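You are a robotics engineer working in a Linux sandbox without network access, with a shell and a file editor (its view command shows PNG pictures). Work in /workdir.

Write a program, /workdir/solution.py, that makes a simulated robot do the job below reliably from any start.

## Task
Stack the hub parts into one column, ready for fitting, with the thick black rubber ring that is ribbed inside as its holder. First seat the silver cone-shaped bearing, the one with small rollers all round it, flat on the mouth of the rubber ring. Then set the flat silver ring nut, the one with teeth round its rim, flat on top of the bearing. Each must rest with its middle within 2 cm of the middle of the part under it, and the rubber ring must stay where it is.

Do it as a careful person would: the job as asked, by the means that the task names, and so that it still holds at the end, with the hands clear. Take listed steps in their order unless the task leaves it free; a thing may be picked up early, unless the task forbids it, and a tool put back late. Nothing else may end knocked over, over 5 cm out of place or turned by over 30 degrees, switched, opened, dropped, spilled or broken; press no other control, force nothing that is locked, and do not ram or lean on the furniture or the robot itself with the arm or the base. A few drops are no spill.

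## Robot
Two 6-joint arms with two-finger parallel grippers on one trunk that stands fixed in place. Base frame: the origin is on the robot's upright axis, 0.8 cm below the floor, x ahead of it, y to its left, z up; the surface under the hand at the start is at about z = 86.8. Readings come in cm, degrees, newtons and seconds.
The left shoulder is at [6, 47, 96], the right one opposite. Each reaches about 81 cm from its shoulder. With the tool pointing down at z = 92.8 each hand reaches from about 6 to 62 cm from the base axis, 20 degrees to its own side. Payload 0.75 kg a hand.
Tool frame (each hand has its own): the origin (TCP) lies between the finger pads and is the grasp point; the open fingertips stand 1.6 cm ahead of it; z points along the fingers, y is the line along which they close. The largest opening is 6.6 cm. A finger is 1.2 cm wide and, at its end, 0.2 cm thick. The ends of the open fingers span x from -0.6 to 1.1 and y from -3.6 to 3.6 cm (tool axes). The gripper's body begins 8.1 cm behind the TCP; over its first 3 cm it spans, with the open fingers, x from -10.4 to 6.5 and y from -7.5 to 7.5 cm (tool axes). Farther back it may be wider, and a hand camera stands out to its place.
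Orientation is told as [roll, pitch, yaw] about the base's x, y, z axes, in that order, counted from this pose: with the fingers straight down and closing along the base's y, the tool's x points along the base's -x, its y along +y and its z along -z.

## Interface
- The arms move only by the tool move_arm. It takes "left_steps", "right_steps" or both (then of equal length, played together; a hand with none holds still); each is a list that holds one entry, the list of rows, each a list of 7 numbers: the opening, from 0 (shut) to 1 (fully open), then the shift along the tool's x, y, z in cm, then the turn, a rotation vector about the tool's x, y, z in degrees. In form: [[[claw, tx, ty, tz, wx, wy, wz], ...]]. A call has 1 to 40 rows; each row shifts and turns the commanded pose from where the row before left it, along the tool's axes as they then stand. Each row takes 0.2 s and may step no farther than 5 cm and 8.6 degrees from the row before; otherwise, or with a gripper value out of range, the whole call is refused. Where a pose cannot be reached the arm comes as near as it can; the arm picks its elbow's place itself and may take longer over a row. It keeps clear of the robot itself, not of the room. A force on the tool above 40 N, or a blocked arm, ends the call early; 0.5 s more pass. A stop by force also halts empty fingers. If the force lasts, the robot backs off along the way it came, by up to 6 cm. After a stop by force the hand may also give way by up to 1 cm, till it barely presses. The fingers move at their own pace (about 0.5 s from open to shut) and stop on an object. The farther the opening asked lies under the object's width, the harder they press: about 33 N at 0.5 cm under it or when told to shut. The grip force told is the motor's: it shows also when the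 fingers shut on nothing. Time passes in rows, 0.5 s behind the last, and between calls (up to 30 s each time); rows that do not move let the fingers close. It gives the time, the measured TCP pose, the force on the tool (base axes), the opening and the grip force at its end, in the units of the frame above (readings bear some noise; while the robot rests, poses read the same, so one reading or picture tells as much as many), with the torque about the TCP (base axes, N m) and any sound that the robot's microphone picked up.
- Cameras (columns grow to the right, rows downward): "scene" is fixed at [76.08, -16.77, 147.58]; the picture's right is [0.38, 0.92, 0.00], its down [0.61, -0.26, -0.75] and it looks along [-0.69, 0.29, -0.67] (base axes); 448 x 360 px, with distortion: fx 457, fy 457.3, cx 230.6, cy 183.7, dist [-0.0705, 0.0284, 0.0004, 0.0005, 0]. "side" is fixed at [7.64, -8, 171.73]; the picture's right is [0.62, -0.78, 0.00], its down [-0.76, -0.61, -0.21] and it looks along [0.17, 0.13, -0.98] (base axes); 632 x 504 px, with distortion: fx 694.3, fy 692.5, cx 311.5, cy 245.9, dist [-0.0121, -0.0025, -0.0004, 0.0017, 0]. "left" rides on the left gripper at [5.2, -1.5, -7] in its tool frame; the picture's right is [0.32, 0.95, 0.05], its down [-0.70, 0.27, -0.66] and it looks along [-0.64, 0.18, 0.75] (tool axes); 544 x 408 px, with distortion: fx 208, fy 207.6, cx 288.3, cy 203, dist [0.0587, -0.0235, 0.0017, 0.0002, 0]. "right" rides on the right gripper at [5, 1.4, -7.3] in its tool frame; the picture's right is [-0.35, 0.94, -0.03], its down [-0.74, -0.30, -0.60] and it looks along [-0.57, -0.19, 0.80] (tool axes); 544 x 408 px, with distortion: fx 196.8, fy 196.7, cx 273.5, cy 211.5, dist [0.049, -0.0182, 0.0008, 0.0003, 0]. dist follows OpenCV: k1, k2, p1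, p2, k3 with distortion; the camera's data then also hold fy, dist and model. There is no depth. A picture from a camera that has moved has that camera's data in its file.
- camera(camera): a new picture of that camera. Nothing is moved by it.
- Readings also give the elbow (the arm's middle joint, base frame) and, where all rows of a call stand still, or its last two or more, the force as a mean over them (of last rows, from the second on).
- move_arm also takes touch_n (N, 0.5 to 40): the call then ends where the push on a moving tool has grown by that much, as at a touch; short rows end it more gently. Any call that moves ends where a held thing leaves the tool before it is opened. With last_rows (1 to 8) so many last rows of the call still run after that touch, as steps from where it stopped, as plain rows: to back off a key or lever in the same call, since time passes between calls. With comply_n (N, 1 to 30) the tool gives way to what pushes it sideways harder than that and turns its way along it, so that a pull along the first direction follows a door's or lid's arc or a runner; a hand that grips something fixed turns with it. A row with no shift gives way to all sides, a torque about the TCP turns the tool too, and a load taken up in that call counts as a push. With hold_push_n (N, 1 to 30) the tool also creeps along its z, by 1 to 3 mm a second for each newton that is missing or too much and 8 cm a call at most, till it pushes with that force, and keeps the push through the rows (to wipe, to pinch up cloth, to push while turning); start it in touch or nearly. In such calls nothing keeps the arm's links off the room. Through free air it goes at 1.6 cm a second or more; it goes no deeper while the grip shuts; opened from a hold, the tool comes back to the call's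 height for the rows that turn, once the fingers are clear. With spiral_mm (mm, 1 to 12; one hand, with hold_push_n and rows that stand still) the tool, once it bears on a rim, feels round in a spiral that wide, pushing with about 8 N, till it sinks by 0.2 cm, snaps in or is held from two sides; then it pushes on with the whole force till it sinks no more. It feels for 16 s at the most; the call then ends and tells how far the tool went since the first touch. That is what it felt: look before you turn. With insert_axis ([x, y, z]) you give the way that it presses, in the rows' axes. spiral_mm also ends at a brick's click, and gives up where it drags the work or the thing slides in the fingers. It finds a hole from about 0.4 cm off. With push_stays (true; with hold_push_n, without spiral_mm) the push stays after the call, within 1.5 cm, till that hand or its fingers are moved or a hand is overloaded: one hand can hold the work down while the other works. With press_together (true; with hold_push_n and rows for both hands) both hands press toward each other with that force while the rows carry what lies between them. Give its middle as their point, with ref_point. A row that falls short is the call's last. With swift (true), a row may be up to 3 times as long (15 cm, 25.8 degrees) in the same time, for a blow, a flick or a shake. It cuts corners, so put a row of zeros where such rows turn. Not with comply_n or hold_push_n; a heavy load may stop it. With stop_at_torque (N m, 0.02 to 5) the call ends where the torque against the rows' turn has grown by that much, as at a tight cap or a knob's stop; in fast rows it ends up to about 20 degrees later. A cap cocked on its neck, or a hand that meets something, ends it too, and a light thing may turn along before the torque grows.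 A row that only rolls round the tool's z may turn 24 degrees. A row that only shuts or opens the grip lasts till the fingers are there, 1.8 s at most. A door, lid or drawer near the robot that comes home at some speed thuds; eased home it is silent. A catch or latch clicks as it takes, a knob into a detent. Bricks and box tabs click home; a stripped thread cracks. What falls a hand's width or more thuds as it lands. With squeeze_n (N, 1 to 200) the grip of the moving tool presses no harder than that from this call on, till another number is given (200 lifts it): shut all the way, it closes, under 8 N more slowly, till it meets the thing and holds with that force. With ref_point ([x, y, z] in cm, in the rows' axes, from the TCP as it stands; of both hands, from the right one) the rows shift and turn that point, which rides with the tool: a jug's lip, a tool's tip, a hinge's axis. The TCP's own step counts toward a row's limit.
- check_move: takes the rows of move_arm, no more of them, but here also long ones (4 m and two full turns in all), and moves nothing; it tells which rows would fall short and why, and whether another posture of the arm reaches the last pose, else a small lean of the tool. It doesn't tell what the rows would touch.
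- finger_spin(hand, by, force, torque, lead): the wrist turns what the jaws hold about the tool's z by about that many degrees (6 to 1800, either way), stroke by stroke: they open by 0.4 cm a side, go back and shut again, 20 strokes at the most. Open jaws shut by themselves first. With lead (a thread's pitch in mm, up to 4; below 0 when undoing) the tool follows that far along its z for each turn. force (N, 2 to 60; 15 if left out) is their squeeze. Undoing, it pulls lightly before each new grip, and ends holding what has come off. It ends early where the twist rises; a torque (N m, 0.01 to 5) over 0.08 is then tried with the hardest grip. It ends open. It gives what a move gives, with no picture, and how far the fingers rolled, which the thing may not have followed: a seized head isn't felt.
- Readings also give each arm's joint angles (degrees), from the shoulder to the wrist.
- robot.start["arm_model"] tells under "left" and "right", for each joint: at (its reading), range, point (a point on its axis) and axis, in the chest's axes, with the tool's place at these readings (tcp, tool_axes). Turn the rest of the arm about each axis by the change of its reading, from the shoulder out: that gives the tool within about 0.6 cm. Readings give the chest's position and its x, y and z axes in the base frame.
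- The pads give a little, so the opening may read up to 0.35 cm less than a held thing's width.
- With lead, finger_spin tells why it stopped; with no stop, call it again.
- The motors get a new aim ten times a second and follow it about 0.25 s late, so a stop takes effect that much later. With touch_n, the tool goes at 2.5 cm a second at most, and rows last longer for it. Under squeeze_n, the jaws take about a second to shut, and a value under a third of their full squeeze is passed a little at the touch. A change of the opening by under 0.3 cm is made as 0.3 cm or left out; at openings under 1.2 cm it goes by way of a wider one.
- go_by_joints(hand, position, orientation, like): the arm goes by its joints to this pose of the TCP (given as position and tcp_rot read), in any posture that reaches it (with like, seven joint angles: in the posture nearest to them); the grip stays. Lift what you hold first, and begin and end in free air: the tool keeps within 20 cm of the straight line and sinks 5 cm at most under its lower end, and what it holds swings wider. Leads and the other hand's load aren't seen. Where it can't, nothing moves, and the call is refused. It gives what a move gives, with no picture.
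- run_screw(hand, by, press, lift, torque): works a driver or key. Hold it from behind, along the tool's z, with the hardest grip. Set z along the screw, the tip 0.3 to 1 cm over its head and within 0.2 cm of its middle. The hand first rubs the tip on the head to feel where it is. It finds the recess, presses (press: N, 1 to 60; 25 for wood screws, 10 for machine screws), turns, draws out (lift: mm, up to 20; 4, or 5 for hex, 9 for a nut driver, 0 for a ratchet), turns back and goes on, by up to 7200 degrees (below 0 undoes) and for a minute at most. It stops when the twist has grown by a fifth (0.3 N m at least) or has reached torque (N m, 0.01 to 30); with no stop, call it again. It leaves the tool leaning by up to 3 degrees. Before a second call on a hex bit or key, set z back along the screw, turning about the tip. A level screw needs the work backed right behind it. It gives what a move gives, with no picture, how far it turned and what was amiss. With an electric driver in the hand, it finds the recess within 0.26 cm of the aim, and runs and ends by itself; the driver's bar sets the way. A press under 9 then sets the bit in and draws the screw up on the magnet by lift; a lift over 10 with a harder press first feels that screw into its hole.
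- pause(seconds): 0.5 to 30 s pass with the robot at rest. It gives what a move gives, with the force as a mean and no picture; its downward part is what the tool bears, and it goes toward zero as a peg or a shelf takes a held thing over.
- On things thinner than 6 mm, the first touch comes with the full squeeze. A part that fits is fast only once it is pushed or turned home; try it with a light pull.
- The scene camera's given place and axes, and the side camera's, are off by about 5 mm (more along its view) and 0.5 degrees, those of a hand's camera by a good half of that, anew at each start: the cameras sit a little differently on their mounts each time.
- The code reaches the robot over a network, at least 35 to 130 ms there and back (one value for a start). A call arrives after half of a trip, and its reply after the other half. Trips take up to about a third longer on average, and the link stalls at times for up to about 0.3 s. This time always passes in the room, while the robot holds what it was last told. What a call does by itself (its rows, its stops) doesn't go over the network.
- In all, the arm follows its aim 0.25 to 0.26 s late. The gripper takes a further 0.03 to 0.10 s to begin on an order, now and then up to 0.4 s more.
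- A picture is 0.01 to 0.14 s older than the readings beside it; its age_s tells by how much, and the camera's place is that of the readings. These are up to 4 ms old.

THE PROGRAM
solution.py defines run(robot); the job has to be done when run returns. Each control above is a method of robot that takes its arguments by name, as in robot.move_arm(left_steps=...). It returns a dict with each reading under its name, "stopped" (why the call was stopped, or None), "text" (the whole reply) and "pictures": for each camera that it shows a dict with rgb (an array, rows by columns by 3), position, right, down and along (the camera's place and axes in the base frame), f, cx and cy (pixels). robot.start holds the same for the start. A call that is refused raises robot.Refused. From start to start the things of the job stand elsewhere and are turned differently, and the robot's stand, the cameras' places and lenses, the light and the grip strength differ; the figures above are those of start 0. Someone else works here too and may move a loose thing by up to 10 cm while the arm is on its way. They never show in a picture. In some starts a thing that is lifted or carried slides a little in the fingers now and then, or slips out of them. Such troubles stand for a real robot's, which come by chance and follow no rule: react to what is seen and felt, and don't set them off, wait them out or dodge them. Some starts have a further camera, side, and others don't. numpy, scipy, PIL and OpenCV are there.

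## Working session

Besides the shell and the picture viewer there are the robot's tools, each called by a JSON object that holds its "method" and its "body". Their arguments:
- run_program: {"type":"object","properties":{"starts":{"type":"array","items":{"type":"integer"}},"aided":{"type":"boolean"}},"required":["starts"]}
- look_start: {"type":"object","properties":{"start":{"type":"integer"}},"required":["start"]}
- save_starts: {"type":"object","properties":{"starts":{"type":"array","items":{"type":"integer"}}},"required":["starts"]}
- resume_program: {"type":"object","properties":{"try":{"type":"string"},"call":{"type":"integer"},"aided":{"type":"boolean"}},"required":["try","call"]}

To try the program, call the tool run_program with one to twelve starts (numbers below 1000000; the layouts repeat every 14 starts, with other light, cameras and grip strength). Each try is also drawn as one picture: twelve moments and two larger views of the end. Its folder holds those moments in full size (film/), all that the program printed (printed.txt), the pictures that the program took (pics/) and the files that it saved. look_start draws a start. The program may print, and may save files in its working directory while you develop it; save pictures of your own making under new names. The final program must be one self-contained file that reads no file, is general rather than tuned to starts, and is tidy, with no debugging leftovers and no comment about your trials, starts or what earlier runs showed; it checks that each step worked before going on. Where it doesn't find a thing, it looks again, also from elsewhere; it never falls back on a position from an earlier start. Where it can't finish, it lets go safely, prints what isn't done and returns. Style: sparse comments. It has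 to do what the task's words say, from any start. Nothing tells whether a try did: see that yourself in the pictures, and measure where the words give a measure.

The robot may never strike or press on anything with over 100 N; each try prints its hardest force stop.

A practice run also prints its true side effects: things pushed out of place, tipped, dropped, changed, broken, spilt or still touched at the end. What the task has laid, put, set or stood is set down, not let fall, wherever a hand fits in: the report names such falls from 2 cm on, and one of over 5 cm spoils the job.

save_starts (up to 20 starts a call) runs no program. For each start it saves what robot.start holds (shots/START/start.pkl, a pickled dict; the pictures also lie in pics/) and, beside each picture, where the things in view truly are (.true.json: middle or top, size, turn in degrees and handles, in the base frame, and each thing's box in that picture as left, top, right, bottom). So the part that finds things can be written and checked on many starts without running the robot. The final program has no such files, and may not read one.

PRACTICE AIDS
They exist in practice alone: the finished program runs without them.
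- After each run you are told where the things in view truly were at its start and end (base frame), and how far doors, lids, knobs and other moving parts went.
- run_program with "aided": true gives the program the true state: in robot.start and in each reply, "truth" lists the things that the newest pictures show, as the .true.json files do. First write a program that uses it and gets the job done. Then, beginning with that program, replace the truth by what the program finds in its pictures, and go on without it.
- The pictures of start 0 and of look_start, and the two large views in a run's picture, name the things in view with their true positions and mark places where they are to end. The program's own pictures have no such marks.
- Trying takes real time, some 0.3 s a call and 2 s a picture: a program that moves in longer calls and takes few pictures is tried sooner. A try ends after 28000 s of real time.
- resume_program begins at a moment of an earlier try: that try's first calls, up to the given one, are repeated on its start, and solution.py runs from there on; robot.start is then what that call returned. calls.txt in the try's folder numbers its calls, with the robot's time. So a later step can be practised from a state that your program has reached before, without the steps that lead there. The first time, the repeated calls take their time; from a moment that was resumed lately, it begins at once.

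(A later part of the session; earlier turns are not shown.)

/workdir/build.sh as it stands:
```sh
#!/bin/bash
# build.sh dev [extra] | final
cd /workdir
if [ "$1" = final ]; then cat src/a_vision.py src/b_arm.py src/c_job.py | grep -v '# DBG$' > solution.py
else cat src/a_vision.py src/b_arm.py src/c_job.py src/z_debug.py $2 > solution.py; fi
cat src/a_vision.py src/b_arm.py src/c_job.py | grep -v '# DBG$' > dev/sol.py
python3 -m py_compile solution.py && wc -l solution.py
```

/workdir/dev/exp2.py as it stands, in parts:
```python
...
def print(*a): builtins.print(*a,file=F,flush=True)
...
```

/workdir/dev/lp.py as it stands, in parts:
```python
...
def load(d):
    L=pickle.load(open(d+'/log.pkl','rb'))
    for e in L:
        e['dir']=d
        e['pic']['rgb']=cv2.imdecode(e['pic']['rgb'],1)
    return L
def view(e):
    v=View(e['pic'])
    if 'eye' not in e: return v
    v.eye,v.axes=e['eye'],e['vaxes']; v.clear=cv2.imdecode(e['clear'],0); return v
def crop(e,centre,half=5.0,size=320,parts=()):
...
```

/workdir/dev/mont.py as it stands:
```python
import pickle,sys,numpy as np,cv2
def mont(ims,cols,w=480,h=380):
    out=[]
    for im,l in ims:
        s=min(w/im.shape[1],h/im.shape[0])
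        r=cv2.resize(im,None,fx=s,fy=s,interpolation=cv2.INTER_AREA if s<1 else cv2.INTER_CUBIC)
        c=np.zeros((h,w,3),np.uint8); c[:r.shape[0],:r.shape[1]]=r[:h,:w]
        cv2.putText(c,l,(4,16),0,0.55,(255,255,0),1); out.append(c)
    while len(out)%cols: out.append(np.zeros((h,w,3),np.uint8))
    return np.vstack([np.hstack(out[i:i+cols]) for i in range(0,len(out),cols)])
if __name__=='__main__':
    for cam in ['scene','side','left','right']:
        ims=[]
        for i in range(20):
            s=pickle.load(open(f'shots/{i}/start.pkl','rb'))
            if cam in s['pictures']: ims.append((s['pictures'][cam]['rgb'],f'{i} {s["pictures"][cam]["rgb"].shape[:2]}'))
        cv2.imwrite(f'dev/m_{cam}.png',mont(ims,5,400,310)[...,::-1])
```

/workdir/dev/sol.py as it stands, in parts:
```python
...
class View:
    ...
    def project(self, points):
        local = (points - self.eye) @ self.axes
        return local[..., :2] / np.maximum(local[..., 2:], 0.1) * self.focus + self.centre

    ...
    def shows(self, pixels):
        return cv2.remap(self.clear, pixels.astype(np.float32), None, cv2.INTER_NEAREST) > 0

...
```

```bash
cd /workdir && cat src/c_job.py src/z_debug.py dev/sabotage.py
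```

```text
class Job:
    """Holds what is known so far: the bench's level, the newest pictures and the stack as it was last seen."""

    ORDER = (RING, BEARING, NUT)
    ROUGH_LEVEL = 86.3
    EASY_LEAN = 24
    SURE = 0.58
    PRESS = 0.3
    MOST_STEPS = 18

    def __init__(self, robot):
        pictures = robot.start["pictures"]
        self.robot = robot
        self.arms = [Arm(robot, "left"), Arm(robot, "right")]
        self.cameras = [name for name in pictures if name not in ("left", "right")]
        self.views = [View(pictures[name]) for name in self.cameras]
        self.level = self.ROUGH_LEVEL
        self.stack, self.taken, self.in_doubt = [], {}, False
        self.setbacks = self.detours = self.vain_searches = 0

    def nearest_arm(self, point):
        return min(self.arms, key=lambda arm: (arm.lean_for(point), arm.parked, apart(point, arm.shoulder)))

    def park(self, arm):
        if not arm.parked:
            point = np.array([arm.shoulder[0] + 27, 0.78 * arm.shoulder[1], self.level + 19])
            arm.rise(self.level + 9)
            arm.go(point, arm.attitude(point, 0), pace=3.5)
            arm.parked = True

    def travel(self, arm, point, axes):
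        for other in self.arms:
            if other is not arm:
                self.park(other)
        arm.rise(min(point[2], self.level + 9))
        arm.go(point, axes, pace=3.5)

    def hover(self, arm, point, axes=None, height=8.0):
        if axes is None:
            axes = arm.attitude(point, min(arm.lean_for(point), 35))
        self.travel(arm, point + height * (UP + 0.4 * axes[:, 0] * FLAT), axes)
        return arm.look()

    def photograph(self):
        self.views = [View(self.robot.camera(camera=name)["pictures"][name]) for name in self.cameras]
        return self.views

    def outlooks(self):
        """Give ever new pictures: as things stand, with the hands aside, then from over the bench."""
        yield self.photograph() if self.stack or self.setbacks else self.views
        for arm in self.arms:
            self.park(arm)
        yield self.photograph()
        for ahead, aside in ((34, 12), (46, 24), (26, 26)):
            for arm in self.arms:
                point = np.array([ahead, aside * np.sign(arm.shoulder[1]), self.level + 14])
                self.travel(arm, point, arm.attitude(point, 10))
                yield [arm.look()]

    def leads(self, views, shape):
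        """Give the places within reach where the pictures suggest such a part, best first."""
        sightings = []
        for view in views:
            for flipped in {False, shape is not RING}:
                for part in scan(view, shape, self.level, flipped):
                    ray = part.middle[None], (view.eye - part.middle)[None]
                    if part.score > self.SURE and not any(other.blocks(*ray, 0.0)[0] for other in self.stack):
                        sightings.append(part)

        def support(part):
            return part.score + sum(other.score ** 6 for other in sightings if apart(part.foot, other.foot) < 3.5)

        sightings = sorted(sightings, key=support, reverse=True)
        note('leads', shape.name, *[(p.foot[:2].round(1).tolist(), round(float(p.score), 2)) for p in sightings])  # DBG
        return [part.foot for part in sightings if self.nearest_arm(part.foot).lean_for(part.foot) <= Arm.MOST_LEAN]

    def recognise(self, view, shape, spot):
        """Give the part that lies near the spot, if a close picture shows that it is of this kind."""
        if shape is RING:
            ring = locate(view, Part.lying(RING, spot), 3.6, rise=1.2)
            note('  rec', ring, contrast(view, ring, np.zeros((1, 3))))  # DBG
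            return ring if ring.score > self.SURE and contrast(view, ring, np.zeros((1, 3)))[0] > 0.45 else None
        parts = [locate(view, Part.lying(kind, spot, flipped), 3.6, self.stack)
                 for kind in (BEARING, NUT) for flipped in (False, True)]
        for part in parts: note('  rec', part.flipped, part, round(marks(view, part), 3))  # DBG
        part = max(parts, key=lambda part: part.score + min(marks(view, part), 0.15))
        plain = part.score > self.SURE and part.score + marks(view, part) > 0.72
        lying = abs(part.foot[2] - self.level) < 1.6 and part.tilt < 14
        return part if plain and part.shape is shape and lying else None

    def find(self, shape):
        """Go over the likely places till a hand's camera shows the part on the bench."""
        tried = []
        for views in self.outlooks():
            for spot in self.leads(views, shape):
                if all(apart(spot, old) > 3 for old in tried):
                    tried.append(spot)
                    arm = self.nearest_arm(spot)
                    part = self.recognise(self.hover(arm, spot), shape, spot)
                    if part:
                        return Part.lying(shape, arm.level_by(part).foot, part.flipped)
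        self.vain_searches += 1
        raise Setback(f"the {shape.name} is nowhere to be seen")

    def clearance(self, point, axes):
        """Give the room between the stack and the open hand with its fingertips at the point."""
        hand = [[x, side * (3.5 + 0.42 * back), TIP_Z - back] for side in (1, -1)
                for back in np.arange(6.0) for x in (1.0 + 0.2 * back, -0.35 * back)]
        hand += [[7.0, y, -5.5] for y in (-3.0, 0.0, 3.0)]
        hand = np.array(hand) @ axes.T + point - Arm.grip_offset(axes)
        return min((np.maximum(apart(hand, part.middle) - part.shape.radius, hand[:, 2] - part.top[2]).min()
                    for part in self.stack), default=np.inf)

    def approach(self, arm, part, lean):
        """Choose how the hand takes the part, with at least that lean; give the cost, the lean and the swivel."""
        liked = (0, 0, 0, 30, -30, 60, -60)[self.setbacks % 7]
        options = []
        for swivel in range(-90, 91, 10):
            needed = max(lean, arm.lean_for(part.foot, swivel))
            axes = arm.attitude(part.foot, needed, swivel)
            cramped = max(0.0, 1.0 - self.clearance(part.foot, axes))
            askew = max(0.0, abs(angle_between(axes[:, 1], part.upward) - 90) - 4)
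            options.append((needed + 40 * cramped + 3 * askew + 0.2 * abs(swivel - liked), needed, swivel))
        return min(options)

    def follow(self, arm, part):
        found = locate(arm.look(), part, 1.6, self.stack)
        note('follow', found)  # DBG
        if found.score < self.SURE:
            raise Setback(f"the {part.shape.name} is no longer where it was")
        return arm.level_by(found)

    def pick(self, arm, part, lean):
        """Grip the part by its rim and lift it off."""
        _, lean, swivel = self.approach(arm, part, lean)
        note('PICK', arm.name, part, lean, swivel)  # DBG
        if lean > arm.MOST_LEAN:
            raise Setback(f"the {part.shape.name} is out of reach")
        axes = arm.attitude(part.foot, lean, swivel)
        if apart(arm.tips, part.foot) > 8 or angle_between(arm.axes[:, 0], axes[:, 0]) > 15:
            part = locate(self.hover(arm, part.foot, axes), part, 3.0, self.stack)
        on_bench = part.foot[2] < self.level + 1.7
        heights = (5.0, 3.0, 1.6)
        for _ in range(3):
            for height in heights:
                arm.go(part.foot + height * UP, axes)
                part = self.follow(arm, part)
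            arm.go(part.foot + 0.7 * UP, axes)
            arm.touch_down(part.foot, axes, 0.4 if on_bench or part.tilt > 10 else -0.05)
            part = self.follow(arm, part)
            along, across, _ = abs(((part.foot - arm.tips) * FLAT) @ axes)
            note('touched', ((part.foot - arm.tips) * FLAT) @ axes, round(arm.tips[2] - part.foot[2], 2), 'skew', arm.skew)  # DBG
            if arm.tips[2] > part.foot[2] + 0.4:
                raise Setback(f"the fingers do not get down beside the {part.shape.name}")
            if along < 0.22 and across < 0.5:
                break
            heights = (2.2, 1.4)
        if on_bench:
            arm.go(np.r_[part.foot[:2], min(arm.tips[2], part.foot[2]) - self.PRESS], axes, free=False)
        arm.grip(0.0)
        note('gripped', round(arm.tips[2] - part.foot[2], 2), arm.push, arm.opening)  # DBG
        arm.ease()
        if abs(arm.opening - 2 * part.shape.radius) > 0.7:
            raise Setback(f"the fingers missed the {part.shape.name}")
        off_middle = (part.middle - arm.position) @ arm.axes[:, 1]
        arm.load, arm.held_width = part.moved(-off_middle * arm.axes[:, 1]), arm.opening
        arm.rise(arm.tips[2] + 1.5)

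    def see_load(self, arm, view):
        """See how the part now sits between the fingers; tell whether it shows there."""
        seen = locate(view, arm.load, 1.0, self.stack, rise=0.0)
        note('in hand', seen, 'tool', (seen.foot - arm.position) @ arm.axes, np.degrees(seen.upward @ arm.axes)[:2], round(arm.opening - arm.held_width, 2))  # DBG
        if seen.score > 0.5:
            arm.load = seen
        return seen.score > 0.5

    def holds_firmly(self, arm):
        """Tell whether the part is still held as it was gripped; after several new grips, make do with any."""
        before = arm.load.upward
        steady = self.see_load(arm, arm.look()) and angle_between(arm.load.upward, before) < 8
        return steady and arm.opening > arm.held_width - 0.15 or self.detours > 3

    def see_ring(self, view, others=(), level=None):
        """Shift the stack to where the picture shows the ring."""
        ring = self.stack[0]
        seen = locate(view, ring, 2.6, [*others, *self.stack[1:]], rise=0.8)
        note('ring', seen, level and round(level - seen.foot[2], 2))  # DBG
        if seen.score < 0.45:
            self.stack = []
            raise Setback("the rubber ring is no longer where it was")
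        if level is not None:
            seen = fit(view, seen.at_level(level, view.eye), [*others, *self.stack[1:]], rise=0.01)
        self.stack = [part.moved(seen.face - ring.face) for part in self.stack]

    def carry(self, arm, goal, lean):
        """Carry the part to above the goal, no higher than what it passes calls for."""
        path = np.linspace(arm.tips, goal, 40)
        tops = [part.top[2] for part in self.stack if apart(path, part.middle).min() < 7.5]
        height = max([self.level + 2.0, *tops]) + 1.5
        arm.rise(height)
        arm.go(np.r_[goal[:2], height], arm.attitude(goal, lean))

    def stack_up(self, arm):
        """Set the held part on the stack; let go only once it rests there and is seen to be in the middle."""
        top, name = self.stack[-1].top, arm.held.shape.name
        lean = arm.level_lean(top)
        note('SET', top, lean)  # DBG
        if apart(arm.tips, top) > 10:
            self.carry(arm, top + 8.5 * unit((arm.tips - top) * FLAT), lean)
            if not self.holds_firmly(arm):
                raise Setback(f"the {name} has come loose in the fingers")
        self.carry(arm, top, lean)
        resting = False
        for _ in range(10):
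            view = arm.look()
            self.see_load(arm, view)
            above = arm.tips[2] - arm.aim(top, arm.axes)[2]
            self.see_ring(view, [arm.load], self.stack[0].foot[2] + above if resting else None)
            top = self.stack[-1].top
            lean = max(lean, arm.least_lean(top))
            axes = arm.attitude(top, lean)
            tips = arm.aim(top, axes)
            tips = tips + getattr(self, 'wrong', {}).get(arm.held.shape, 0)  # DBG
            miss = apart(arm.tips, tips)
            note('set at' if resting else 'over', arm.tips - tips, round(above, 2))  # DBG
            if resting and miss < 0.45:
                return arm.let_go()
            if resting:
                arm.rise(tips[2] + 1.0)
            if resting or miss > 0.5:
                arm.go(tips + 1.2 * UP, axes)
                resting = False
            else:
                arm.go(tips + 0.6 * UP, axes)
                resting = arm.touch_down(tips, axes, 0.8)
                if not resting:
                    raise Setback(f"nothing bears the {name}")
        raise Setback(f"the {name} does not get to the middle of the stack")

    def put_aside(self, arm):
        """Set the held part on a bare place of the bench from which it is easy to take."""
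        self.detours += 1
        spots = grid(np.arange(24, 54, 2.0), np.arange(-32, 33, 2.0), [self.level]).reshape(-1, 3)
        bare = np.max([bare_share(view, spots, [1, 2, 3, 4, 5, 7]) for view in self.views], axis=0)
        stacker = self.nearest_arm(self.stack[-1].top) if self.stack else arm
        lean = arm.level_lean(arm.shoulder)

        def cost(spot):
            cramped = max(0.0, 3.0 - self.clearance(spot, arm.attitude(spot, lean)))
            cramped += sum(max(0.0, 11.0 - apart(spot, part.middle)) for part in self.stack)
            stretch = max(arm.lean_for(spot) - max(lean, 0), 0)
            return 30 * cramped + 10 * stretch + stacker.lean_for(spot) + 0.3 * apart(spot, arm.tips)

        spot = min(spots[bare > bare.max() - 0.01], key=cost)
        note('ASIDE', spot, bare.max(), lean)  # DBG
        lean = arm.level_lean(spot)
        axes = arm.attitude(spot, lean)
        self.carry(arm, spot, lean)
        arm.go(arm.aim(spot, axes) + 1.2 * UP, axes, pace=0.5)
        arm.touch_down(arm.aim(spot, axes), axes, 2.5)
        arm.let_go()

    def bring(self, part):
        """Take the part to the stack, or first to a place on the bench from where that goes better."""
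        top = self.stack[-1].top
        leans = {arm: max(arm.lean_for(top) - 7, 0) for arm in self.arms}
        to_stack = {arm: self.approach(arm, part, leans[arm])[0] + 2 * arm.parked for arm in self.arms}
        to_lift = {arm: self.approach(arm, part, 0)[0] for arm in self.arms}
        bearable = max(self.EASY_LEAN + 5 * self.detours, min(to_lift.values()) + 4)
        direct = part.tilt < 10 and min(to_stack.values()) <= bearable
        arm = min(self.arms, key=(to_stack if direct else to_lift).get)
        self.pick(arm, part, leans[arm] if direct else 0)
        self.taken[part.shape] = part
        if direct and self.holds_firmly(arm):
            self.stack_up(arm)
            self.in_doubt = True
        else:
            self.put_aside(arm)

    def topple(self, arm, part):
        """Brush along the ring with shut fingers, so that a part that leans on it slides down flat."""
        ring = self.stack[0]
        outward = unit((part.middle - ring.middle) * FLAT)
        way = np.cross(UP, outward)
        way *= np.sign(way @ (arm.shoulder - part.middle))
        middle = ring.foot + 5.1 * outward + 1.5 * UP
        axes = arm.attitude(middle, min(arm.lean_for(middle), 25))
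        note('SWEEP', part)  # DBG
        arm.grip(0.0)
        arm.go(middle - 3.8 * way + 6 * UP, axes)
        arm.go(middle - 3.8 * way, axes, pace=1.2)
        arm.go(middle + 3.0 * way, axes, pace=0.6)
        arm.rise(self.level + 8)
        arm.grip(arm.WIDEST)

    def seated(self, view, shape, below):
        """Give the part of this kind that the picture shows flat on top of the given ones, if there is one."""
        if shape not in self.taken:
            return None
        top, flipped = below[-1].top, self.taken[shape].flipped
        part = locate(view, Part.lying(shape, top, flipped), below[-1].shape.radius, below)
        note('  seat', flipped, part, part.foot - top, round(marks(view, part), 2))  # DBG
        plain = part.score > 0.5 and (shape is NUT or flipped or marks(view, part) > 0.1)
        if plain and abs(part.foot[2] - top[2]) < 0.5 and part.tilt < 10:
            return Part.lying(shape, part.at_level(top[2], view.eye).foot, flipped)
        return None

    def read_stack(self, view):
        """Give the parts that lie flat on one another, from the ring up."""
        self.see_ring(view)
        ring = self.stack[0]
        bearing = self.seated(view, BEARING, [ring])
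        if bearing:
            return [ring, bearing]
        below = self.stack if len(self.stack) > 1 else [ring, Part.lying(BEARING, ring.top)]
        nut = self.seated(view, NUT, below)
        return [*below, nut] if nut else [ring]

    def review(self):
        """See from close by which parts sit well on the ring; give one that lies on it and has to be set anew."""
        arms = sorted(self.arms, key=lambda arm: (arm.lean_for(self.stack[0].top) > 30, arm.parked))
        arm = arms[self.vain_searches % 2]
        for height in (5.0, 7.0):
            view = self.hover(arm, self.stack[0].top, height=height)
            seen = self.read_stack(view)
            note('INSPECT', len(seen), seen[-1], seen[-1].foot - seen[-2].top if len(seen) > 1 else '')  # DBG
            if len(seen) > len(self.stack):
                break
        ring, before = seen[0], self.stack
        self.in_doubt = False
        if len(seen) < len(before):
            propped = locate_leaning(view, NUT, before[1].foot + 1.7 * UP, 2.0, 33, before)
            note('PROPPED', propped)  # DBG
            if propped:
                return propped
        if len(seen) == 2 and apart(seen[1].foot, ring.top) > 1.3:
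            self.stack = [ring]
            return seen[1]
        self.stack = seen
        if len(seen) <= len(before):
            leaning = locate_leaning(view, self.ORDER[len(seen)], ring.foot + 2.25 * UP, 4.5, 60, seen)
            if leaning:
                self.topple(arm, leaning)
                self.in_doubt = True
        return None

    def step(self):
        self.free_hands()
        if not self.stack:
            self.stack = [self.find(RING)]
            self.level = self.stack[0].foot[2]
        askew = self.review() if self.in_doubt else None
        if not self.in_doubt and len(self.stack) < len(self.ORDER):
            self.bring(askew or self.find(self.ORDER[len(self.stack)]))

    def free_hands(self):
        for arm in self.arms:
            if arm.held:
                self.photograph()
                self.put_aside(arm)
            if arm.opening < 0.4:
                arm.rise(arm.tips[2] + 3)
                arm.grip(arm.WIDEST)
            if arm.claw < 1:
                arm.let_go()

    def withdraw(self):
        """Set down whatever is still held and take both hands clear."""
        for _ in range(3):
            try:
                self.free_hands()
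                for arm in self.arms:
                    self.park(arm)
                return
            except Setback as setback:
                print("Setback:", setback)
        print("Not done: the hands could not be taken clear.")

    def work(self):
        for _ in range(self.MOST_STEPS):
            try:
                self.step()
            except Setback as setback:
                print("Setback:", setback)
                note('SETBACK', setback)  # DBG
                self.setbacks += 1
                self.in_doubt = True
            if len(self.stack) == len(self.ORDER):
                break
        self.withdraw()
        self.photograph()  # DBG
        note('END', len(self.stack), *[(np.subtract(_T[a]['centre'], _T[b]['centre']).round(1).tolist(), _T[a]['tilt']) for a, b in ((BEARING, RING), (NUT, BEARING)) if a in _T])  # DBG
        for shape in self.ORDER[max(len(self.stack), 1):]:
            print(f"Not done: the {shape.name} is not seen on the stack.")
        if len(self.stack) == len(self.ORDER):
            print("Done: the bearing sits on the rubber ring, and the ring nut on the bearing.")


def run(robot):
    Job(robot).work()


import pickle as _pickle, traceback as _tb
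np.set_printoptions(precision=2, suppress=True, linewidth=200)
_F = open('out.txt', 'w')
_NAMES = {'ribbed rubber ring': RING, 'taper roller bearing': BEARING, 'toothed ring nut': NUT}
_T, _N, _LAST = {}, [0], [None]


def _fmt(x):
    if isinstance(x, Part):
        s = f'<{x.shape.name} {x.foot} tilt {np.degrees(x.upward[:2]).round(1)} sc {x.score:.2f}'
        if x.shape in _T:
            s += f' d {(x.middle - _T[x.shape]["centre"]).round(2)} t{_T[x.shape]["tilt"]}'
        return s + '>'
    return str(x)


def note(*a):
    print(_N[0], ' '.join(' '.join(map(_fmt, a)).split()).replace('[ ', '['), file=_F, flush=True)


class _Spy:
    def __init__(s, r):
        s.r, s.start, s.Refused = r, r.start, r.Refused

    def __getattr__(s, n):
        def call(**k):
            q = getattr(s.r, n)(**k)
            _N[0] += 1
            if n == 'camera':
                _LAST[0] = q['pictures'][k['camera']]
                _T.update({_NAMES[t['name']]: t for t in q.get('truth', []) if t['name'] in _NAMES})
                if k['camera'] in ('scene', 'side'):
                    pic = dict(q['pictures'][k['camera']]); pic['rgb'] = cv2.imencode('.png', np.asarray(pic['rgb'], np.uint8))[1]
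                    _LOG.append(dict(n=_N[0], tags=[k['camera']], arm=k['camera'], pic=pic, truth={k.name: v for k, v in _T.items()}))
            else:
                f = max(np.linalg.norm(q[h + '_wrist_force']) for h in ('left', 'right'))
                extra = [l for l in q['text'].split('\n') if 'sound' in l or 'heard' in l]
                if f > 30 or q['stopped'] or extra:
                    note('!!', round(f, 1), q['stopped'], extra)
            return q
        return call


_run = run
_LOG = []
_look = Arm.look


def _logged_look(arm):
    import sys
    view = _look(arm)
    picture = _LAST[0]
    f, tags = sys._getframe(1), []
    while f and len(tags) < 3:
        tags.append(f.f_code.co_name); f = f.f_back
    pic = dict(picture); pic['rgb'] = cv2.imencode('.png', np.asarray(picture['rgb'], np.uint8))[1]
    job = _JOB[0]
    _LOG.append(dict(n=_N[0], tags=tags, arm=arm.name, pic=pic, eye=view.eye, vaxes=view.axes, clear=cv2.imencode('.png', view.clear)[1],
                     p=arm.position, R=arm.axes, opening=arm.opening, holding=bool(arm.held), held=arm.held and (arm.held.shape.name, arm.load.face, arm.load.axes),
                     truth={k.name: v for k, v in _T.items()}, stack=[(q.shape.name, q.face, q.axes) for q in job.stack]))
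    return view


Arm.look = _logged_look
_JOB = []
_init = Job.__init__


def _logged_init(job, robot):
    _JOB.append(job)
    _init(job, robot)


Job.__init__ = _logged_init


def run(robot):
    try:
        _run(_Spy(robot))
    except Exception:
        note(_tb.format_exc())
        raise
    finally:
        _pickle.dump(_LOG[:160], open('log.pkl', 'wb'))


_carry = Job.carry
_DROPS = {BEARING: 1, NUT: 2}
_RANGE = {BEARING: (1.5, 5.0), NUT: (1.3, 4.5)}
_RNG = []


def _bad_carry(self, arm, goal, lean):
    shape = arm.held.shape
    if not _RNG:
        _RNG.append(np.random.default_rng(int(self.robot.start['pictures']['left']['f'] * 10)))
    if self.stack and apart(goal, self.stack[-1].top) < 0.1 and _DROPS[shape]:
        _DROPS[shape] -= 1
        r = _RNG[0].uniform(*_RANGE[shape])
        _carry(self, arm, goal + r * unit((arm.tips - goal) * FLAT), lean)
        arm.grip(5.5)
        self.robot.camera(camera='side')
        c = np.array(_T[shape]['centre']) - _T[RING]['centre']
        note('DROP', shape.name, round(r, 1), 'r %.1f h %.1f' % (np.hypot(*c[:2]), c[2] + 1.4), _T[shape]['tilt'])
        arm.grip(0.0)
    _carry(self, arm, goal, lean)


Job.carry = _bad_carry
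Job.MOST_STEPS = 12
```

```bash
cd /workdir && ./build.sh final && grep -n "note(\|DBG\|_T\[" solution.py; cat dev/lp.py; cat dev/s.sh; ls runs | tail -12
```

```text
1050 solution.py
import sys,pickle,cv2,numpy as np
sys.path.insert(0,'/workdir/dev')
from mont import mont
import sol
from sol import *
def load(d):
    L=pickle.load(open(d+'/log.pkl','rb'))
    for e in L:
        e['dir']=d
        e['pic']['rgb']=cv2.imdecode(e['pic']['rgb'],1)
    return L
def view(e):
    v=View(e['pic'])
    if 'eye' not in e: return v
    v.eye,v.axes=e['eye'],e['vaxes']; v.clear=cv2.imdecode(e['clear'],0); return v
def crop(e,centre,half=5.0,size=320,parts=()):
    v=view(e); c=v.project(centre); s=v.scale(centre)*half
    k=size/(2*s)
    M=np.array([[k,0,size/2-k*c[0]],[0,k,size/2-k*c[1]]])
    g=cv2.warpAffine(v.grey,M,(size,size),flags=cv2.INTER_CUBIC)
    im=np.dstack([np.clip(255*(np.maximum(g,0)/260)**0.7,0,255).astype(np.uint8)]*3)
    for i,p in enumerate(parts):
        pts=visible_outline(v,p,[q for q in parts if q is not p],48)[0]
        for q in v.project(pts)@M[:,:2].T+M[:,2]:
            cv2.circle(im,(int(q[0]*8),int(q[1]*8)),8,[(0,255,0),(0,0,255),(255,128,0)][i%3],-1,shift=3)
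    return im
if __name__=='__main__':
    ims=[]
    for a in sys.argv[1:]:
        d,ns=a.split(':'); L=load(d)
        for e in L:
            if str(e['n']) in ns.split(',') or e['tags'][0] in ns.split(','):
                c=e['stack'][0][1]+3.5*UP if e['stack'] else e['p']
                if e['tags'][0] in('pick','follow'): c=e['p']-1.5*UP
                ims.append((crop(e,c),f"{d[-7:]} {e['n']} {e['tags'][0]}"))
    cv2.imwrite('/workdir/dev/p.png',mont(ims,min(len(ims),5),320,320))
#!/bin/bash
# short log
for d in "$@"; do echo "== $d"; grep -E "${P:-PICK|touched|gripped|in hand| ring <|SET|set at|over|!!|INSPECT|Error|ASIDE|END|SWEEP}" $d/out.txt | sed -E 's/<(rubber ring|ring nut|bearing) \[[^]]*\]/</; s/ skew.*//; s/ tilt \[ *-?0\. +-?0\.\]//' | cut -c1-${W:-130} | head -${N:-60}; done
015_start21
015_start22
015_start23
015_start24
015_start25
015_start26
016_start16
016_start28
016_start29
016_start31
016_start33
016_start34
```

{"method": "run_program", "body": {"starts": [40,41,42,43,44,45]}}

```text
start 40: the program ran to its end; ended at 111 s after 105 calls; force stops 0; side effects: none; picture: runs/017_start40/film.png
truly, at the start (base frame, cm): taper roller bearing middle [36.6, 24.0, 86.9], turned -146.0 degrees; ribbed rubber ring middle [34.7, 8.1, 87.5], turned 124.0 degrees; toothed ring nut middle [46.4, -14.1, 86.7], turned 171.0 degrees; push-fit air connector middle [67.0, -9.9, 87.5], turned 170.0 degrees; rusty mounting plate middle [66.7, -3.4, 86.8], turned -54.0 degrees; bolt gauge block middle [61.6, -32.6, 88.6], turned -139.0 degrees; rusty stud hook middle [62.1, 20.1, 87.3], turned -111.0 degrees; adjustable link rod middle [68.0, 9.4, 87.1], turned 134.0 degrees; long guard bracket middle [65.4, 12.9,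 87.0], turned -140.0 degrees; grey mounting plate middle [73.1, 2.9, 87.0], turned 76.0 degrees; air tube middle [75.1, -16.8, 86.7]
truly, at the end (base frame, cm): taper roller bearing middle [34.7, 8.1, 89.7], turned -162.0 degrees; ribbed rubber ring middle [34.7, 8.1, 87.5], turned 124.0 degrees; toothed ring nut middle [34.7, 8.2, 91.0], turned -163.0 degrees; bolt gauge block middle [61.6, -32.6, 88.6], turned -139.0 degrees; rusty stud hook middle [62.1, 20.1, 87.3], turned -111.0 degrees; sorting tray middle [64.3, -52.7, 87.9], turned -84.0 degrees; stepped clamp middle [71.6, 31.9, 86.8], turned -4.0 degrees; six by twenty hex bolt middle [72.1, -35.6, 86.9], turned 106.0 degrees; eight millimetre washer middle [67.4, -56.5, 86.6], turned -96.0 degrees
Done: the bearing sits on the rubber ring, and the ring nut on the bearing.

start 41: the program ran to its end; ended at 190 s after 175 calls; force stops 0; side effects: none; picture: runs/017_start41/film.png
truly, at the start (base frame, cm): taper roller bearing middle [45.0, 22.9, 86.9], turned 17.0 degrees; ribbed rubber ring middle [37.1, 12.5, 87.6], turned -64.0 degrees; toothed ring nut middle [34.2, -14.7, 86.8], turned 151.0 degrees; parts scale tare button middle [52.2, 45.3, 88.1], slid to -0.0 (shut 0.0, open 0.2); rusty stud hook middle [62.3, 16.1, 87.3], turned -118.0 degrees; long guard bracket middle [63.2, 10.2, 87.1], turned -137.0 degrees; rusty mounting plate middle [65.4, -5.9, 86.8], turned -50.0 degrees; stepped clamp middle [65.7, 25.3, 86.8], turned 21.0 degrees; push-fit air connector middle [66.2, -12.4, 87.5], turned 174.0 degrees
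truly, at the end (base frame, cm): taper roller bearing middle [37.1, 12.5, 89.7], turned 1.0 degrees; ribbed rubber ring middle [37.1, 12.6, 87.6], turned -64.0 degrees; toothed ring nut middle [37.1, 12.7, 91.0], turned 175.0 degrees; parts scale tare button middle [52.2, 45.3, 88.1], slid to -0.0 (shut 0.0, open 0.2); parts scale middle [59.9, 51.9, 87.1], turned -82.0 degrees; bolt gauge block middle [64.3, -42.0, 88.7], turned -83.0 degrees; stepped clamp middle [65.7, 25.3, 86.8], turned 21.0 degrees; rusty stud hook middle [62.3, 16.1, 87.3], turned -118.0 degrees; channel bracket middle [69.4, 33.6, 88.0], turned 154.0 degrees; sorting tray middle [66.0, -55.4, 87.9], turned -81.0 degrees
truly, parts that move: parts scale tare button slides from 0 (shut) to 2 (open) mm: -0 at the start, -0 to -0 on the way, -0 at the end
Done: the bearing sits on the rubber ring, and the ring nut on the bearing.

start 42: the program ran to its end; ended at 104 s after 100 calls; force stops 0; side effects: none; picture: runs/017_start42/film.png
truly, at the start (base frame, cm): taper roller bearing middle [34.1, 15.4, 87.6], turned 177.0 degrees; ribbed rubber ring middle [35.0, -0.5, 88.2], turned -94.0 degrees; toothed ring nut middle [34.1, -12.1, 87.4], turned 120.0 degrees; rusty stud hook middle [60.8, 9.4, 87.9], turned -121.0 degrees; push-fit air connector middle [61.5, -17.0, 88.2], turned 165.0 degrees; rusty mounting plate middle [61.7, -10.5, 87.4], turned -58.0 degrees; long guard bracket middle [61.8, 5.8, 87.7], turned -145.0 degrees; adjustable link rod middle [64.1, 2.1, 87.8], turned 129.0 degrees; bolt gauge block middle [54.7, -43.0, 89.3], turned -92.0 degrees; parts scale tare button middle [55.6, 42.7, 88.7], slid to -0.0 (shut 0.0, open 0.2);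 rod end middle [69.4, 6.6, 87.6], turned 129.0 degrees; stepped clamp middle [69.1, 25.0, 87.4], turned 23.0 degrees; air tube middle [68.9, -24.6, 87.4]; slide clip middle [72.0, 14.6, 87.3], turned -147.0 degrees; grey mounting plate middle [69.4, -2.9, 87.6], turned 45.0 degrees
truly, at the end (base frame, cm): taper roller bearing middle [35.0, -0.6, 90.3], turned 169.0 degrees; ribbed rubber ring middle [35.0, -0.5, 88.2], turned -94.0 degrees; toothed ring nut middle [35.1, -0.4, 91.6], turned 128.0 degrees; bolt gauge block middle [54.7, -43.0, 89.3], turned -92.0 degrees; parts scale tare button middle [55.6, 42.7, 88.7], slid to -0.0 (shut 0.0, open 0.2); sorting tray middle [55.1, -59.5, 88.6], turned -89.0 degrees; parts scale middle [64.2, 48.3, 87.7], turned -89.0 degrees; six by twenty hex bolt middle [67.0, -43.0, 87.6], turned -79.0 degrees; push-fit air connector middle [61.5, -17.0, 88.2], turned 165.0 degrees; sorting tray middle [66.4, -46.2, 88.6], turned -93.0 degrees; eight millimetre washer middle [57.8, -63.5, 87.3], turned -101.0 degrees; six by twenty hex bolt middle [69.3, -43.1, 87.6], turned 91.0 degrees; stepped clamp middle [69.1, 25.0, 87.4], turned 23.0 degrees; air tube middle [68.9, -24.6, 87.4]; rusty stud hook middle [60.8, 9.4, 87.9], turned -121.0 degrees; rusty mounting plate middle [61.7, -10.5, 87.4], turned -58.0 degrees
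truly, parts that move: parts scale tare button slides from 0 (shut) to 2 (open) mm: -0 at the start, -0 to -0 on the way, -0 at the end
Done: the bearing sits on the rubber ring, and the ring nut on the bearing.

start 43: the program ran to its end; ended at 111 s after 105 calls; force stops 0; side effects: none; picture: runs/017_start43/film.png
truly, at the start (base frame, cm): taper roller bearing middle [50.0, 18.8, 87.2], turned -65.0 degrees; ribbed rubber ring middle [36.1, 4.2, 87.8], turned 60.0 degrees; toothed ring nut middle [53.8, -10.3, 87.0], turned 132.0 degrees; scouring pad middle [42.0, 78.0, 87.0]; grease brush middle [42.7, 93.0, 87.3], turned -7.0 degrees; grease tin middle [58.0, 78.8, 88.5], turned -91.0 degrees; spray bottle middle [64.3, 93.7, 99.9], turned -71.0 degrees; vice jaw middle [33.8, 114.2, 92.7], slid to 0.0 (shut 0.0, open 8.0); vice screw bar middle [24.1, 114.4, 91.0], turned to 0.0 degrees (shut 0.0, open 200.0); push-fit air connector middle [65.3, -15.2, 87.8], turned 166.0 degrees; rusty mounting plate middle [65.4, -8.8, 87.1], turned -58.0 degrees
truly, at the end (base frame, cm): taper roller bearing middle [36.2, 4.1, 90.0], turned -86.0 degrees; ribbed rubber ring middle [36.1, 4.2, 87.8], turned 60.0 degrees; toothed ring nut middle [36.4, 4.5, 91.3], turned 156.0 degrees; parts scale tare button middle [59.0, 44.4, 88.4], slid to -0.0 (shut 0.0, open 0.2); bolt gauge block middle [59.3, -44.3, 88.9], turned -91.0 degrees; sorting tray middle [59.1, -57.8, 88.2], turned -89.0 degrees; parts scale middle [67.5, 50.1, 87.3], turned -89.0 degrees; rusty stud hook middle [62.3, 11.6, 87.6], turned -108.0 degrees; sorting tray middle [70.3, -44.5, 88.2], turned -93.0 degrees; push-fit air connector middle [65.3, -15.2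, 87.8], turned 166.0 degrees; stepped clamp middle [68.8, 20.0, 87.1], turned 10.0 degrees
truly, parts that move: vice jaw slides from 0 (shut) to 80 (open) mm: 0 at the start, 0 to 0 on the way, 0 at the end; vice screw bar turns from 0 (shut) to 200 (open) degrees: 0 at the start, 0 to 0 on the way, 0 at the end; parts scale tare button slides from 0 (shut) to 2 (open) mm: -0 at the start, -0 to -0 on the way, -0 at the end
Done: the bearing sits on the rubber ring, and the ring nut on the bearing.

start 44: the program ran to its end; ended at 97 s after 93 calls; force stops 0; side effects: none; picture: runs/017_start44/film.png
truly, at the start (base frame, cm): taper roller bearing middle [40.1, 15.7, 87.6], turned -34.0 degrees; ribbed rubber ring middle [41.5, 3.4, 88.3], turned 47.0 degrees; toothed ring nut middle [41.6, -7.4, 87.4], turned 126.0 degrees; rusty stud hook middle [61.7, 19.1, 88.0], turned -113.0 degrees; push-fit air connector middle [64.6, -12.2, 88.2], turned 170.0 degrees; rusty mounting plate middle [64.2, -5.7, 87.5], turned -54.0 degrees; long guard bracket middle [62.9, 10.6, 87.8], turned -140.0 degrees
truly, at the end (base frame, cm): taper roller bearing middle [41.4, 3.5, 90.4], turned -46.0 degrees; ribbed rubber ring middle [41.5, 3.4, 88.3], turned 47.0 degrees; toothed ring nut middle [41.4, 3.5, 91.7], turned 134.0 degrees; bolt gauge block middle [59.6, -40.1, 89.4], turned -92.0 degrees; eight millimetre washer middle [59.1, -51.6, 87.4], turned 82.0 degrees; parts scale middle [61.7, 53.2, 87.8], turned -85.0 degrees; rusty stud hook middle [61.7, 19.1, 88.0], turned -113.0 degrees; sorting tray middle [61.8, -55.0, 88.6], turned -85.0 degrees; six by twenty hex bolt middle [69.6, -37.9, 87.7], turned 106.0 degrees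; sorting tray middle [71.9, -40.9, 88.6], turned -89.0 degrees; push-fit air connector middle [64.6, -12.2, 88.2], turned 170.0 degrees
truly, parts that move: parts scale tare button slides from 0 (shut) to 2 (open) mm: -0 at the start, -0 to -0 on the way, -0 at the end
Done: the bearing sits on the rubber ring, and the ring nut on the bearing.

start 45: the program ran to its end; ended at 98 s after 98 calls; force stops 0; side effects: none; picture: runs/017_start45/film.png
truly, at the start (base frame, cm): taper roller bearing middle [38.5, 14.7, 87.3], turned 11.0 degrees; ribbed rubber ring middle [37.1, 1.9, 88.0], turned 80.0 degrees; toothed ring nut middle [52.9, -5.4, 87.1], turned 82.0 degrees; push-fit air connector middle [65.1, -14.7, 87.9], turned 166.0 degrees; rusty mounting plate middle [65.2, -8.2, 87.2], turned -58.0 degrees; long guard bracket middle [63.2, 7.8, 87.5], turned -142.0 degrees; adjustable link rod middle [67.5, 4.4, 87.6], turned 130.0 degrees; rusty stud hook middle [67.0, 15.3, 87.7], turned -159.0 degrees; bolt gauge block middle [54.6, -41.4, 89.1], turned -92.0 degrees; parts scale tare button middle [58.8, 45.0, 88.5], slid to -0.0 (shut 0.0, open 0.2); grey mounting plate middle [73.7, -0.3, 87.4], turned 56.0 degrees; stepped clamp middle [70.1, 22.6, 87.2], turned 30.0 degrees; air tube middle [72.5, -22.3, 87.1]
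truly, at the end (base frame, cm): taper roller bearing middle [37.2, 1.9, 90.1], turned 0.0 degrees; ribbed rubber ring middle [37.1, 2.0, 88.0], turned 80.0 degrees; toothed ring nut middle [37.4, 1.8, 91.4], turned 99.0 degrees; bolt gauge block middle [54.6, -41.4, 89.1], turned -92.0 degrees; parts scale tare button middle [58.8, 45.0, 88.5], slid to -0.0 (shut 0.0, open 0.2); sorting tray middle [58.9, -57.2, 88.3], turned -89.0 degrees; parts scale middle [67.3, 50.6, 87.5], turned -89.0 degrees; sorting tray middle [70.1, -43.9, 88.3], turned -93.0 degrees; six by twenty hex bolt middle [70.7, -40.7, 87.4], turned -79.0 degrees; push-fit air connector middle [65.1, -14.7, 87.9], turned 166.0 degrees; stepped clamp middle [70.1, 22.6, 87.2], turned 30.0 degrees
truly, parts that move: parts scale tare button slides from 0 (shut) to 2 (open) mm: -0 at the start, -0 to -0 on the way, -0 at the end
Done: the bearing sits on the rubber ring, and the ring nut on the bearing.
```

View /workdir/runs/017_start41/film.png

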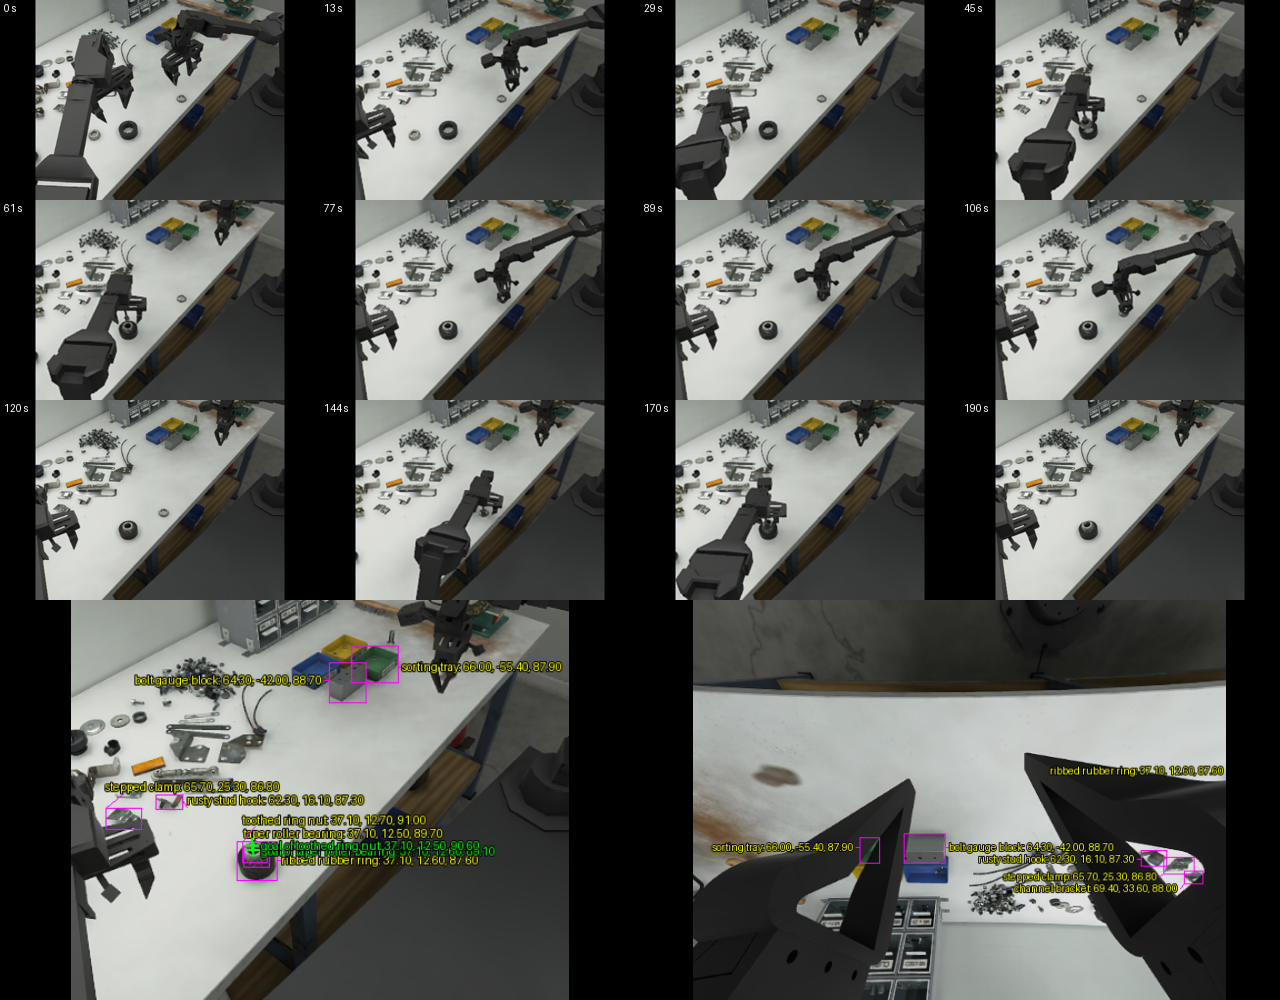

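```bash
cd /workdir && cat runs/017_start41/printed.txt; P='DROP|SWEEP|PROPPED|SETBACK|END|PICK|ASIDE|leads|rec |follow' N=200 W=170 dev/s.sh runs/016_start16 | sed -n '/DROP ring nut/,$p' | head -70
```

```text
Done: the bearing sits on the rubber ring, and the ring nut on the bearing.
109 DROP ring nut 2.1 r 12.0 h 0.5 180
110 SETBACK the ring nut left the fingers
119 leads ring nut ([42.0, -9.4], 0.7)
121 rec False < tilt [-11.4 -7.6] sc 0.45 d [0.7 -11.62 -2.38] t1> 0.013
121 rec True < sc 0.53 d [0.83 -11.51 -2.63] t1> 0.014
121 rec False < tilt [-0.3 7.2] sc 0.50 d [0.34 1.09 -0.72] t180> 0.028
121 rec True < sc 0.66 d [-0.3 0.47 0.44] t180> 0.049
125 leads ring nut ([42.1, -9.3], 0.69) ([41.0, 3.9], 0.68) ([42.1, -9.3], 0.59)
127 rec False < tilt [-1.2 2. ] sc 0.09 d [-3.53 -2.23 -3.39] t1> 0.045
127 rec True < sc 0.08 d [-3.5 -1.59 -3. ] t1> 0.033
127 rec False < tilt [-0.4 0.2] sc 0.08 d [-3.97 9.57 0.04] t180> 0.024
127 rec True < sc 0.08 d [-4.74 10.1 -0.77] t180> 0.028
130 leads ring nut ([68.3, -35.7], 0.59) ([67.2, 29.9], 0.58)
133 rec False < tilt [-1.6 -7.6] sc 0.32 d [29.68 -42.4 -5.48] t1> 0.029
133 rec True < sc 0.29 d [33.98 -41.94 -6.86] t1> 0.01
133 rec False < tilt [2.6 -9. ] sc 0.45 d [27.73 -30.27 -1.65] t180> 0.035
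133 rec True < sc 0.39 d [32.05 -30.04 -2.98] t180> 0.004
137 rec False < tilt [-1.6 -4. ] sc 0.31 d [26.55 26.04 -4.55] t1> 0.032
137 rec True < sc 0.30 d [26.03 26.3 -3.86] t1> 0.06
137 rec False < tilt [1.3 7.1] sc 0.39 d [24.15 38.12 -0.08] t180> 0.049
137 rec True < sc 0.36 d [24.41 38.51 -0.11] t180> 0.024
141 leads ring nut ([42.8, -8.1], 0.64)
144 leads ring nut
147 leads ring nut ([43.5, -8.1], 0.64)
150 leads ring nut ([42.5, -8.7], 0.63)
153 leads ring nut ([43.7, -8.7], 0.6) ([43.2, -7.5], 0.58)
153 SETBACK the ring nut is nowhere to be seen
161 leads ring nut ([42.1, -9.3], 0.7) ([42.1, -9.3], 0.6)
164 rec False < tilt [-10.4 -8.6] sc 0.45 d [0.61 -11.63 -2.32] t1> 0.01
164 rec True < sc 0.52 d [0.72 -11.52 -2.53] t1> 0.011
164 rec False < tilt [-7.3 -6.2] sc 0.48 d [-0.79 0.12 1.05] t180> 0.004
164 rec True < sc 0.62 d [-0.3 0.54 0.33] t180> 0.067
168 leads ring nut ([42.1, -9.3], 0.69) ([41.0, 3.9], 0.68) ([42.1, -9.3], 0.6)
170 rec False < tilt [-0.1 0. ] sc 0.03 d [-4.14 -1.93 -3.05] t1> 0.03
170 rec True < sc 0.03 d [-3.85 -1.88 -3.58] t1> 0.056
170 rec False < tilt [0.2 -0.3] sc 0.03 d [-4.77 8.26 -0.85] t180> 0.016
170 rec True < sc 0.03 d [-5.48 8.65 -0.35] t180> 0.021
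173 leads ring nut
176 leads ring nut ([42.9, -8.1], 0.66)
179 leads ring nut
182 leads ring nut ([43.5, -7.8], 0.63)
185 leads ring nut ([42.5, -8.5], 0.6)
188 leads ring nut ([44.0, -8.5], 0.63)
188 SETBACK the ring nut is nowhere to be seen
195 leads ring nut ([42.1, -9.3], 0.71)
197 rec False < tilt [-11.5 -7.5] sc 0.46 d [0.67 -11.62 -2.35] t1> 0.012
197 rec True < sc 0.57 d [0.74 -11.55 -2.5 ] t1> 0.01
197 rec False < tilt [-7.7 -5.3] sc 0.51 d [-0.8 0.07 1.17] t180> 0.003
197 rec True < sc 0.68 d [-0.31 0.49 0.42] t180> 0.05
197 PICK right < sc 0.00 d [-0.31 0.49 0.42] t180> 19 -30
202 follow < sc 0.31 d [0.69 1.02 -0.14] t180>
202 SETBACK the ring nut is no longer where it was
210 leads ring nut ([42.1, -9.3], 0.71)
212 rec False < tilt [-10.4 -8.3] sc 0.47 d [0.65 -11.67 -2.24] t1> 0.011
212 rec True < sc 0.54 d [0.82 -11.5 -2.59] t1> 0.016
212 rec False < tilt [-7.3 -5. ] sc 0.51 d [-0.79 0.03 1.24] t180> 0.007
212 rec True < sc 0.72 d [-0.27 0.51 0.38] t180> 0.057
212 PICK right < sc 0.00 d [-0.27 0.51 0.38] t180> 19 60
217 follow < sc 0.33 d [-1.22 2.27 -0.68] t180>
217 SETBACK the ring nut is no longer where it was
225 leads ring nut ([42.0, -9.4], 0.7)
227 rec False < tilt [-10.8 -8.6] sc 0.43 d [0.72 -11.64 -2.41] t1> 0.014
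227 rec True < sc 0.54 d [0.75 -11.61 -2.48] t1> 0.01
227 rec False < tilt [-7.4 -5.8] sc 0.53 d [-0.76 0.01 1.16] t180> 0.004
227 rec True < sc 0.67 d [-0.28 0.46 0.42] t180> 0.072
227 PICK right < sc 0.00 d [-0.28 0.46 0.42] t180> 19 -60
232 follow < sc 0.36 d [0.47 0.9 -0.09] t180>
232 SETBACK the ring nut is no longer where it was
239 leads ring nut ([42.1, -9.3], 0.71)
241 rec False < tilt [-9.9 -8.1] sc 0.48 d [0.68 -11.58 -2.39] t1> 0.016
```

```bash
cd /workdir && cat > dev/tflip.py <<'EOF'
import sys,glob
sys.path.insert(0,'/workdir/dev')
from lp import *
import pickle
S=[]
for d in sorted(glob.glob('runs/0*_start*')):
    try: L=pickle.load(open(d+'/log.pkl','rb'))
    except Exception as ex: continue
    n=0
    for e in L:
        if not isinstance(e,dict) or 'truth' not in e or 'vaxes' not in e: continue
        for name in ('ring nut','bearing'):
            t=e['truth'].get(name)
            if t and t.get('tilt',0)>160:
                e2=dict(e); e2['dir']=d; e2['name']=name; S.append(e2); n+=1
    if n: print(d,n)
pickle.dump(S,open('dev/flips.pkl','wb'))
from collections import Counter
print(Counter((e['name'],e['tags'][0],e['tags'][1]) for e in S))
EOF
python3 dev/tflip.py
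```

```text
runs/009_start11 6
runs/009_start13 27
runs/012_start12 34
runs/012_start20 21
runs/012_start4 51
runs/013_start13 18
runs/014_start13 5
runs/016_start16 47
runs/016_start28 8
runs/016_start29 13
runs/016_start31 69
runs/016_start33 92
runs/016_start34 101
Counter({('ring nut', 'outlooks', 'find'): 130, ('ring nut', 'hover', 'find'): 128, ('ring nut', 'hover', 'review'): 57, ('bearing', 'hover', '_work'): 34, ('bearing', 'photograph', '_work'): 28, ('bearing', 'follow', 'pick'): 24, ('ring nut', 'follow', 'pick'): 19, ('ring nut', '_work', 'run'): 12, ('bearing', '_work', 'run'): 8, ('ring nut', 'stack_up', 'bring'): 8, ('bearing', 'pick', '_work'): 6, ('ring nut', 'hover', 'pick'): 5, ('ring nut', 'photograph', 'recover'): 4, ('ring nut', 'photograph', 'outlooks'): 4, ('ring nut', 'hover', '_work'): 4, ('ring nut', 'holds_firmly', 'bring'): 4, ('ring nut', '_inspect', '_inspect2'): 3, ('bearing', 'hover', 'find'): 3, ('bearing', 'hover', 'pick'): 3, ('ring nut', 'photograph', 'step'): 2, ('ring nut', 'photograph', '_work'): 2, ('ring nut', 'hover', '_inspect'): 1, ('ring nut', 'bring', 'step'): 1, ('ring nut', 'hover', 'inspect_stack'): 1, ('ring nut', 'holds_firmly', 'stack_up'): 1})
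```

```bash
cd /workdir && cat > dev/tflip2.py <<'EOF'
import sys,glob
sys.path.insert(0,'/workdir/dev')
from lp import *
import pickle
S=pickle.load(open('dev/flips.pkl','rb'))
out=[];seen=[]
for e in S:
    c=np.array(e['truth'][e['name']]['centre'])
    if np.linalg.norm(c-e['eye'])>24 or e['holding']: continue
    e['pic']['rgb']=cv2.imdecode(e['pic']['rgb'],1)
    v=view(e)
    if not v.shows(v.project(c)[None,None])[0,0]: continue
    key=np.r_[c,e['eye']]
    if any(abs(key-k).max()<1 for k in seen): continue
    seen.append(key); out.append(e)
pickle.dump(out,open('dev/flips2.pkl','wb'))
print(len(out))
ims=[]
for e in out:
    if e['name']!='ring nut': continue
    c=np.array(e['truth'][e['name']]['centre'])
    if e['tags'][0] not in('follow',) and e['tags'][1] not in ('find','pick'): continue
    ims.append((crop(e,c,4.0,256),f"{e['dir'][5:]} {e['n']} {e['tags'][0]}"))
print(len(ims))
cv2.imwrite('/workdir/dev/p.png',mont(ims[:30],6,256,256))
EOF
python3 dev/tflip2.py
```

```text
90
39
```

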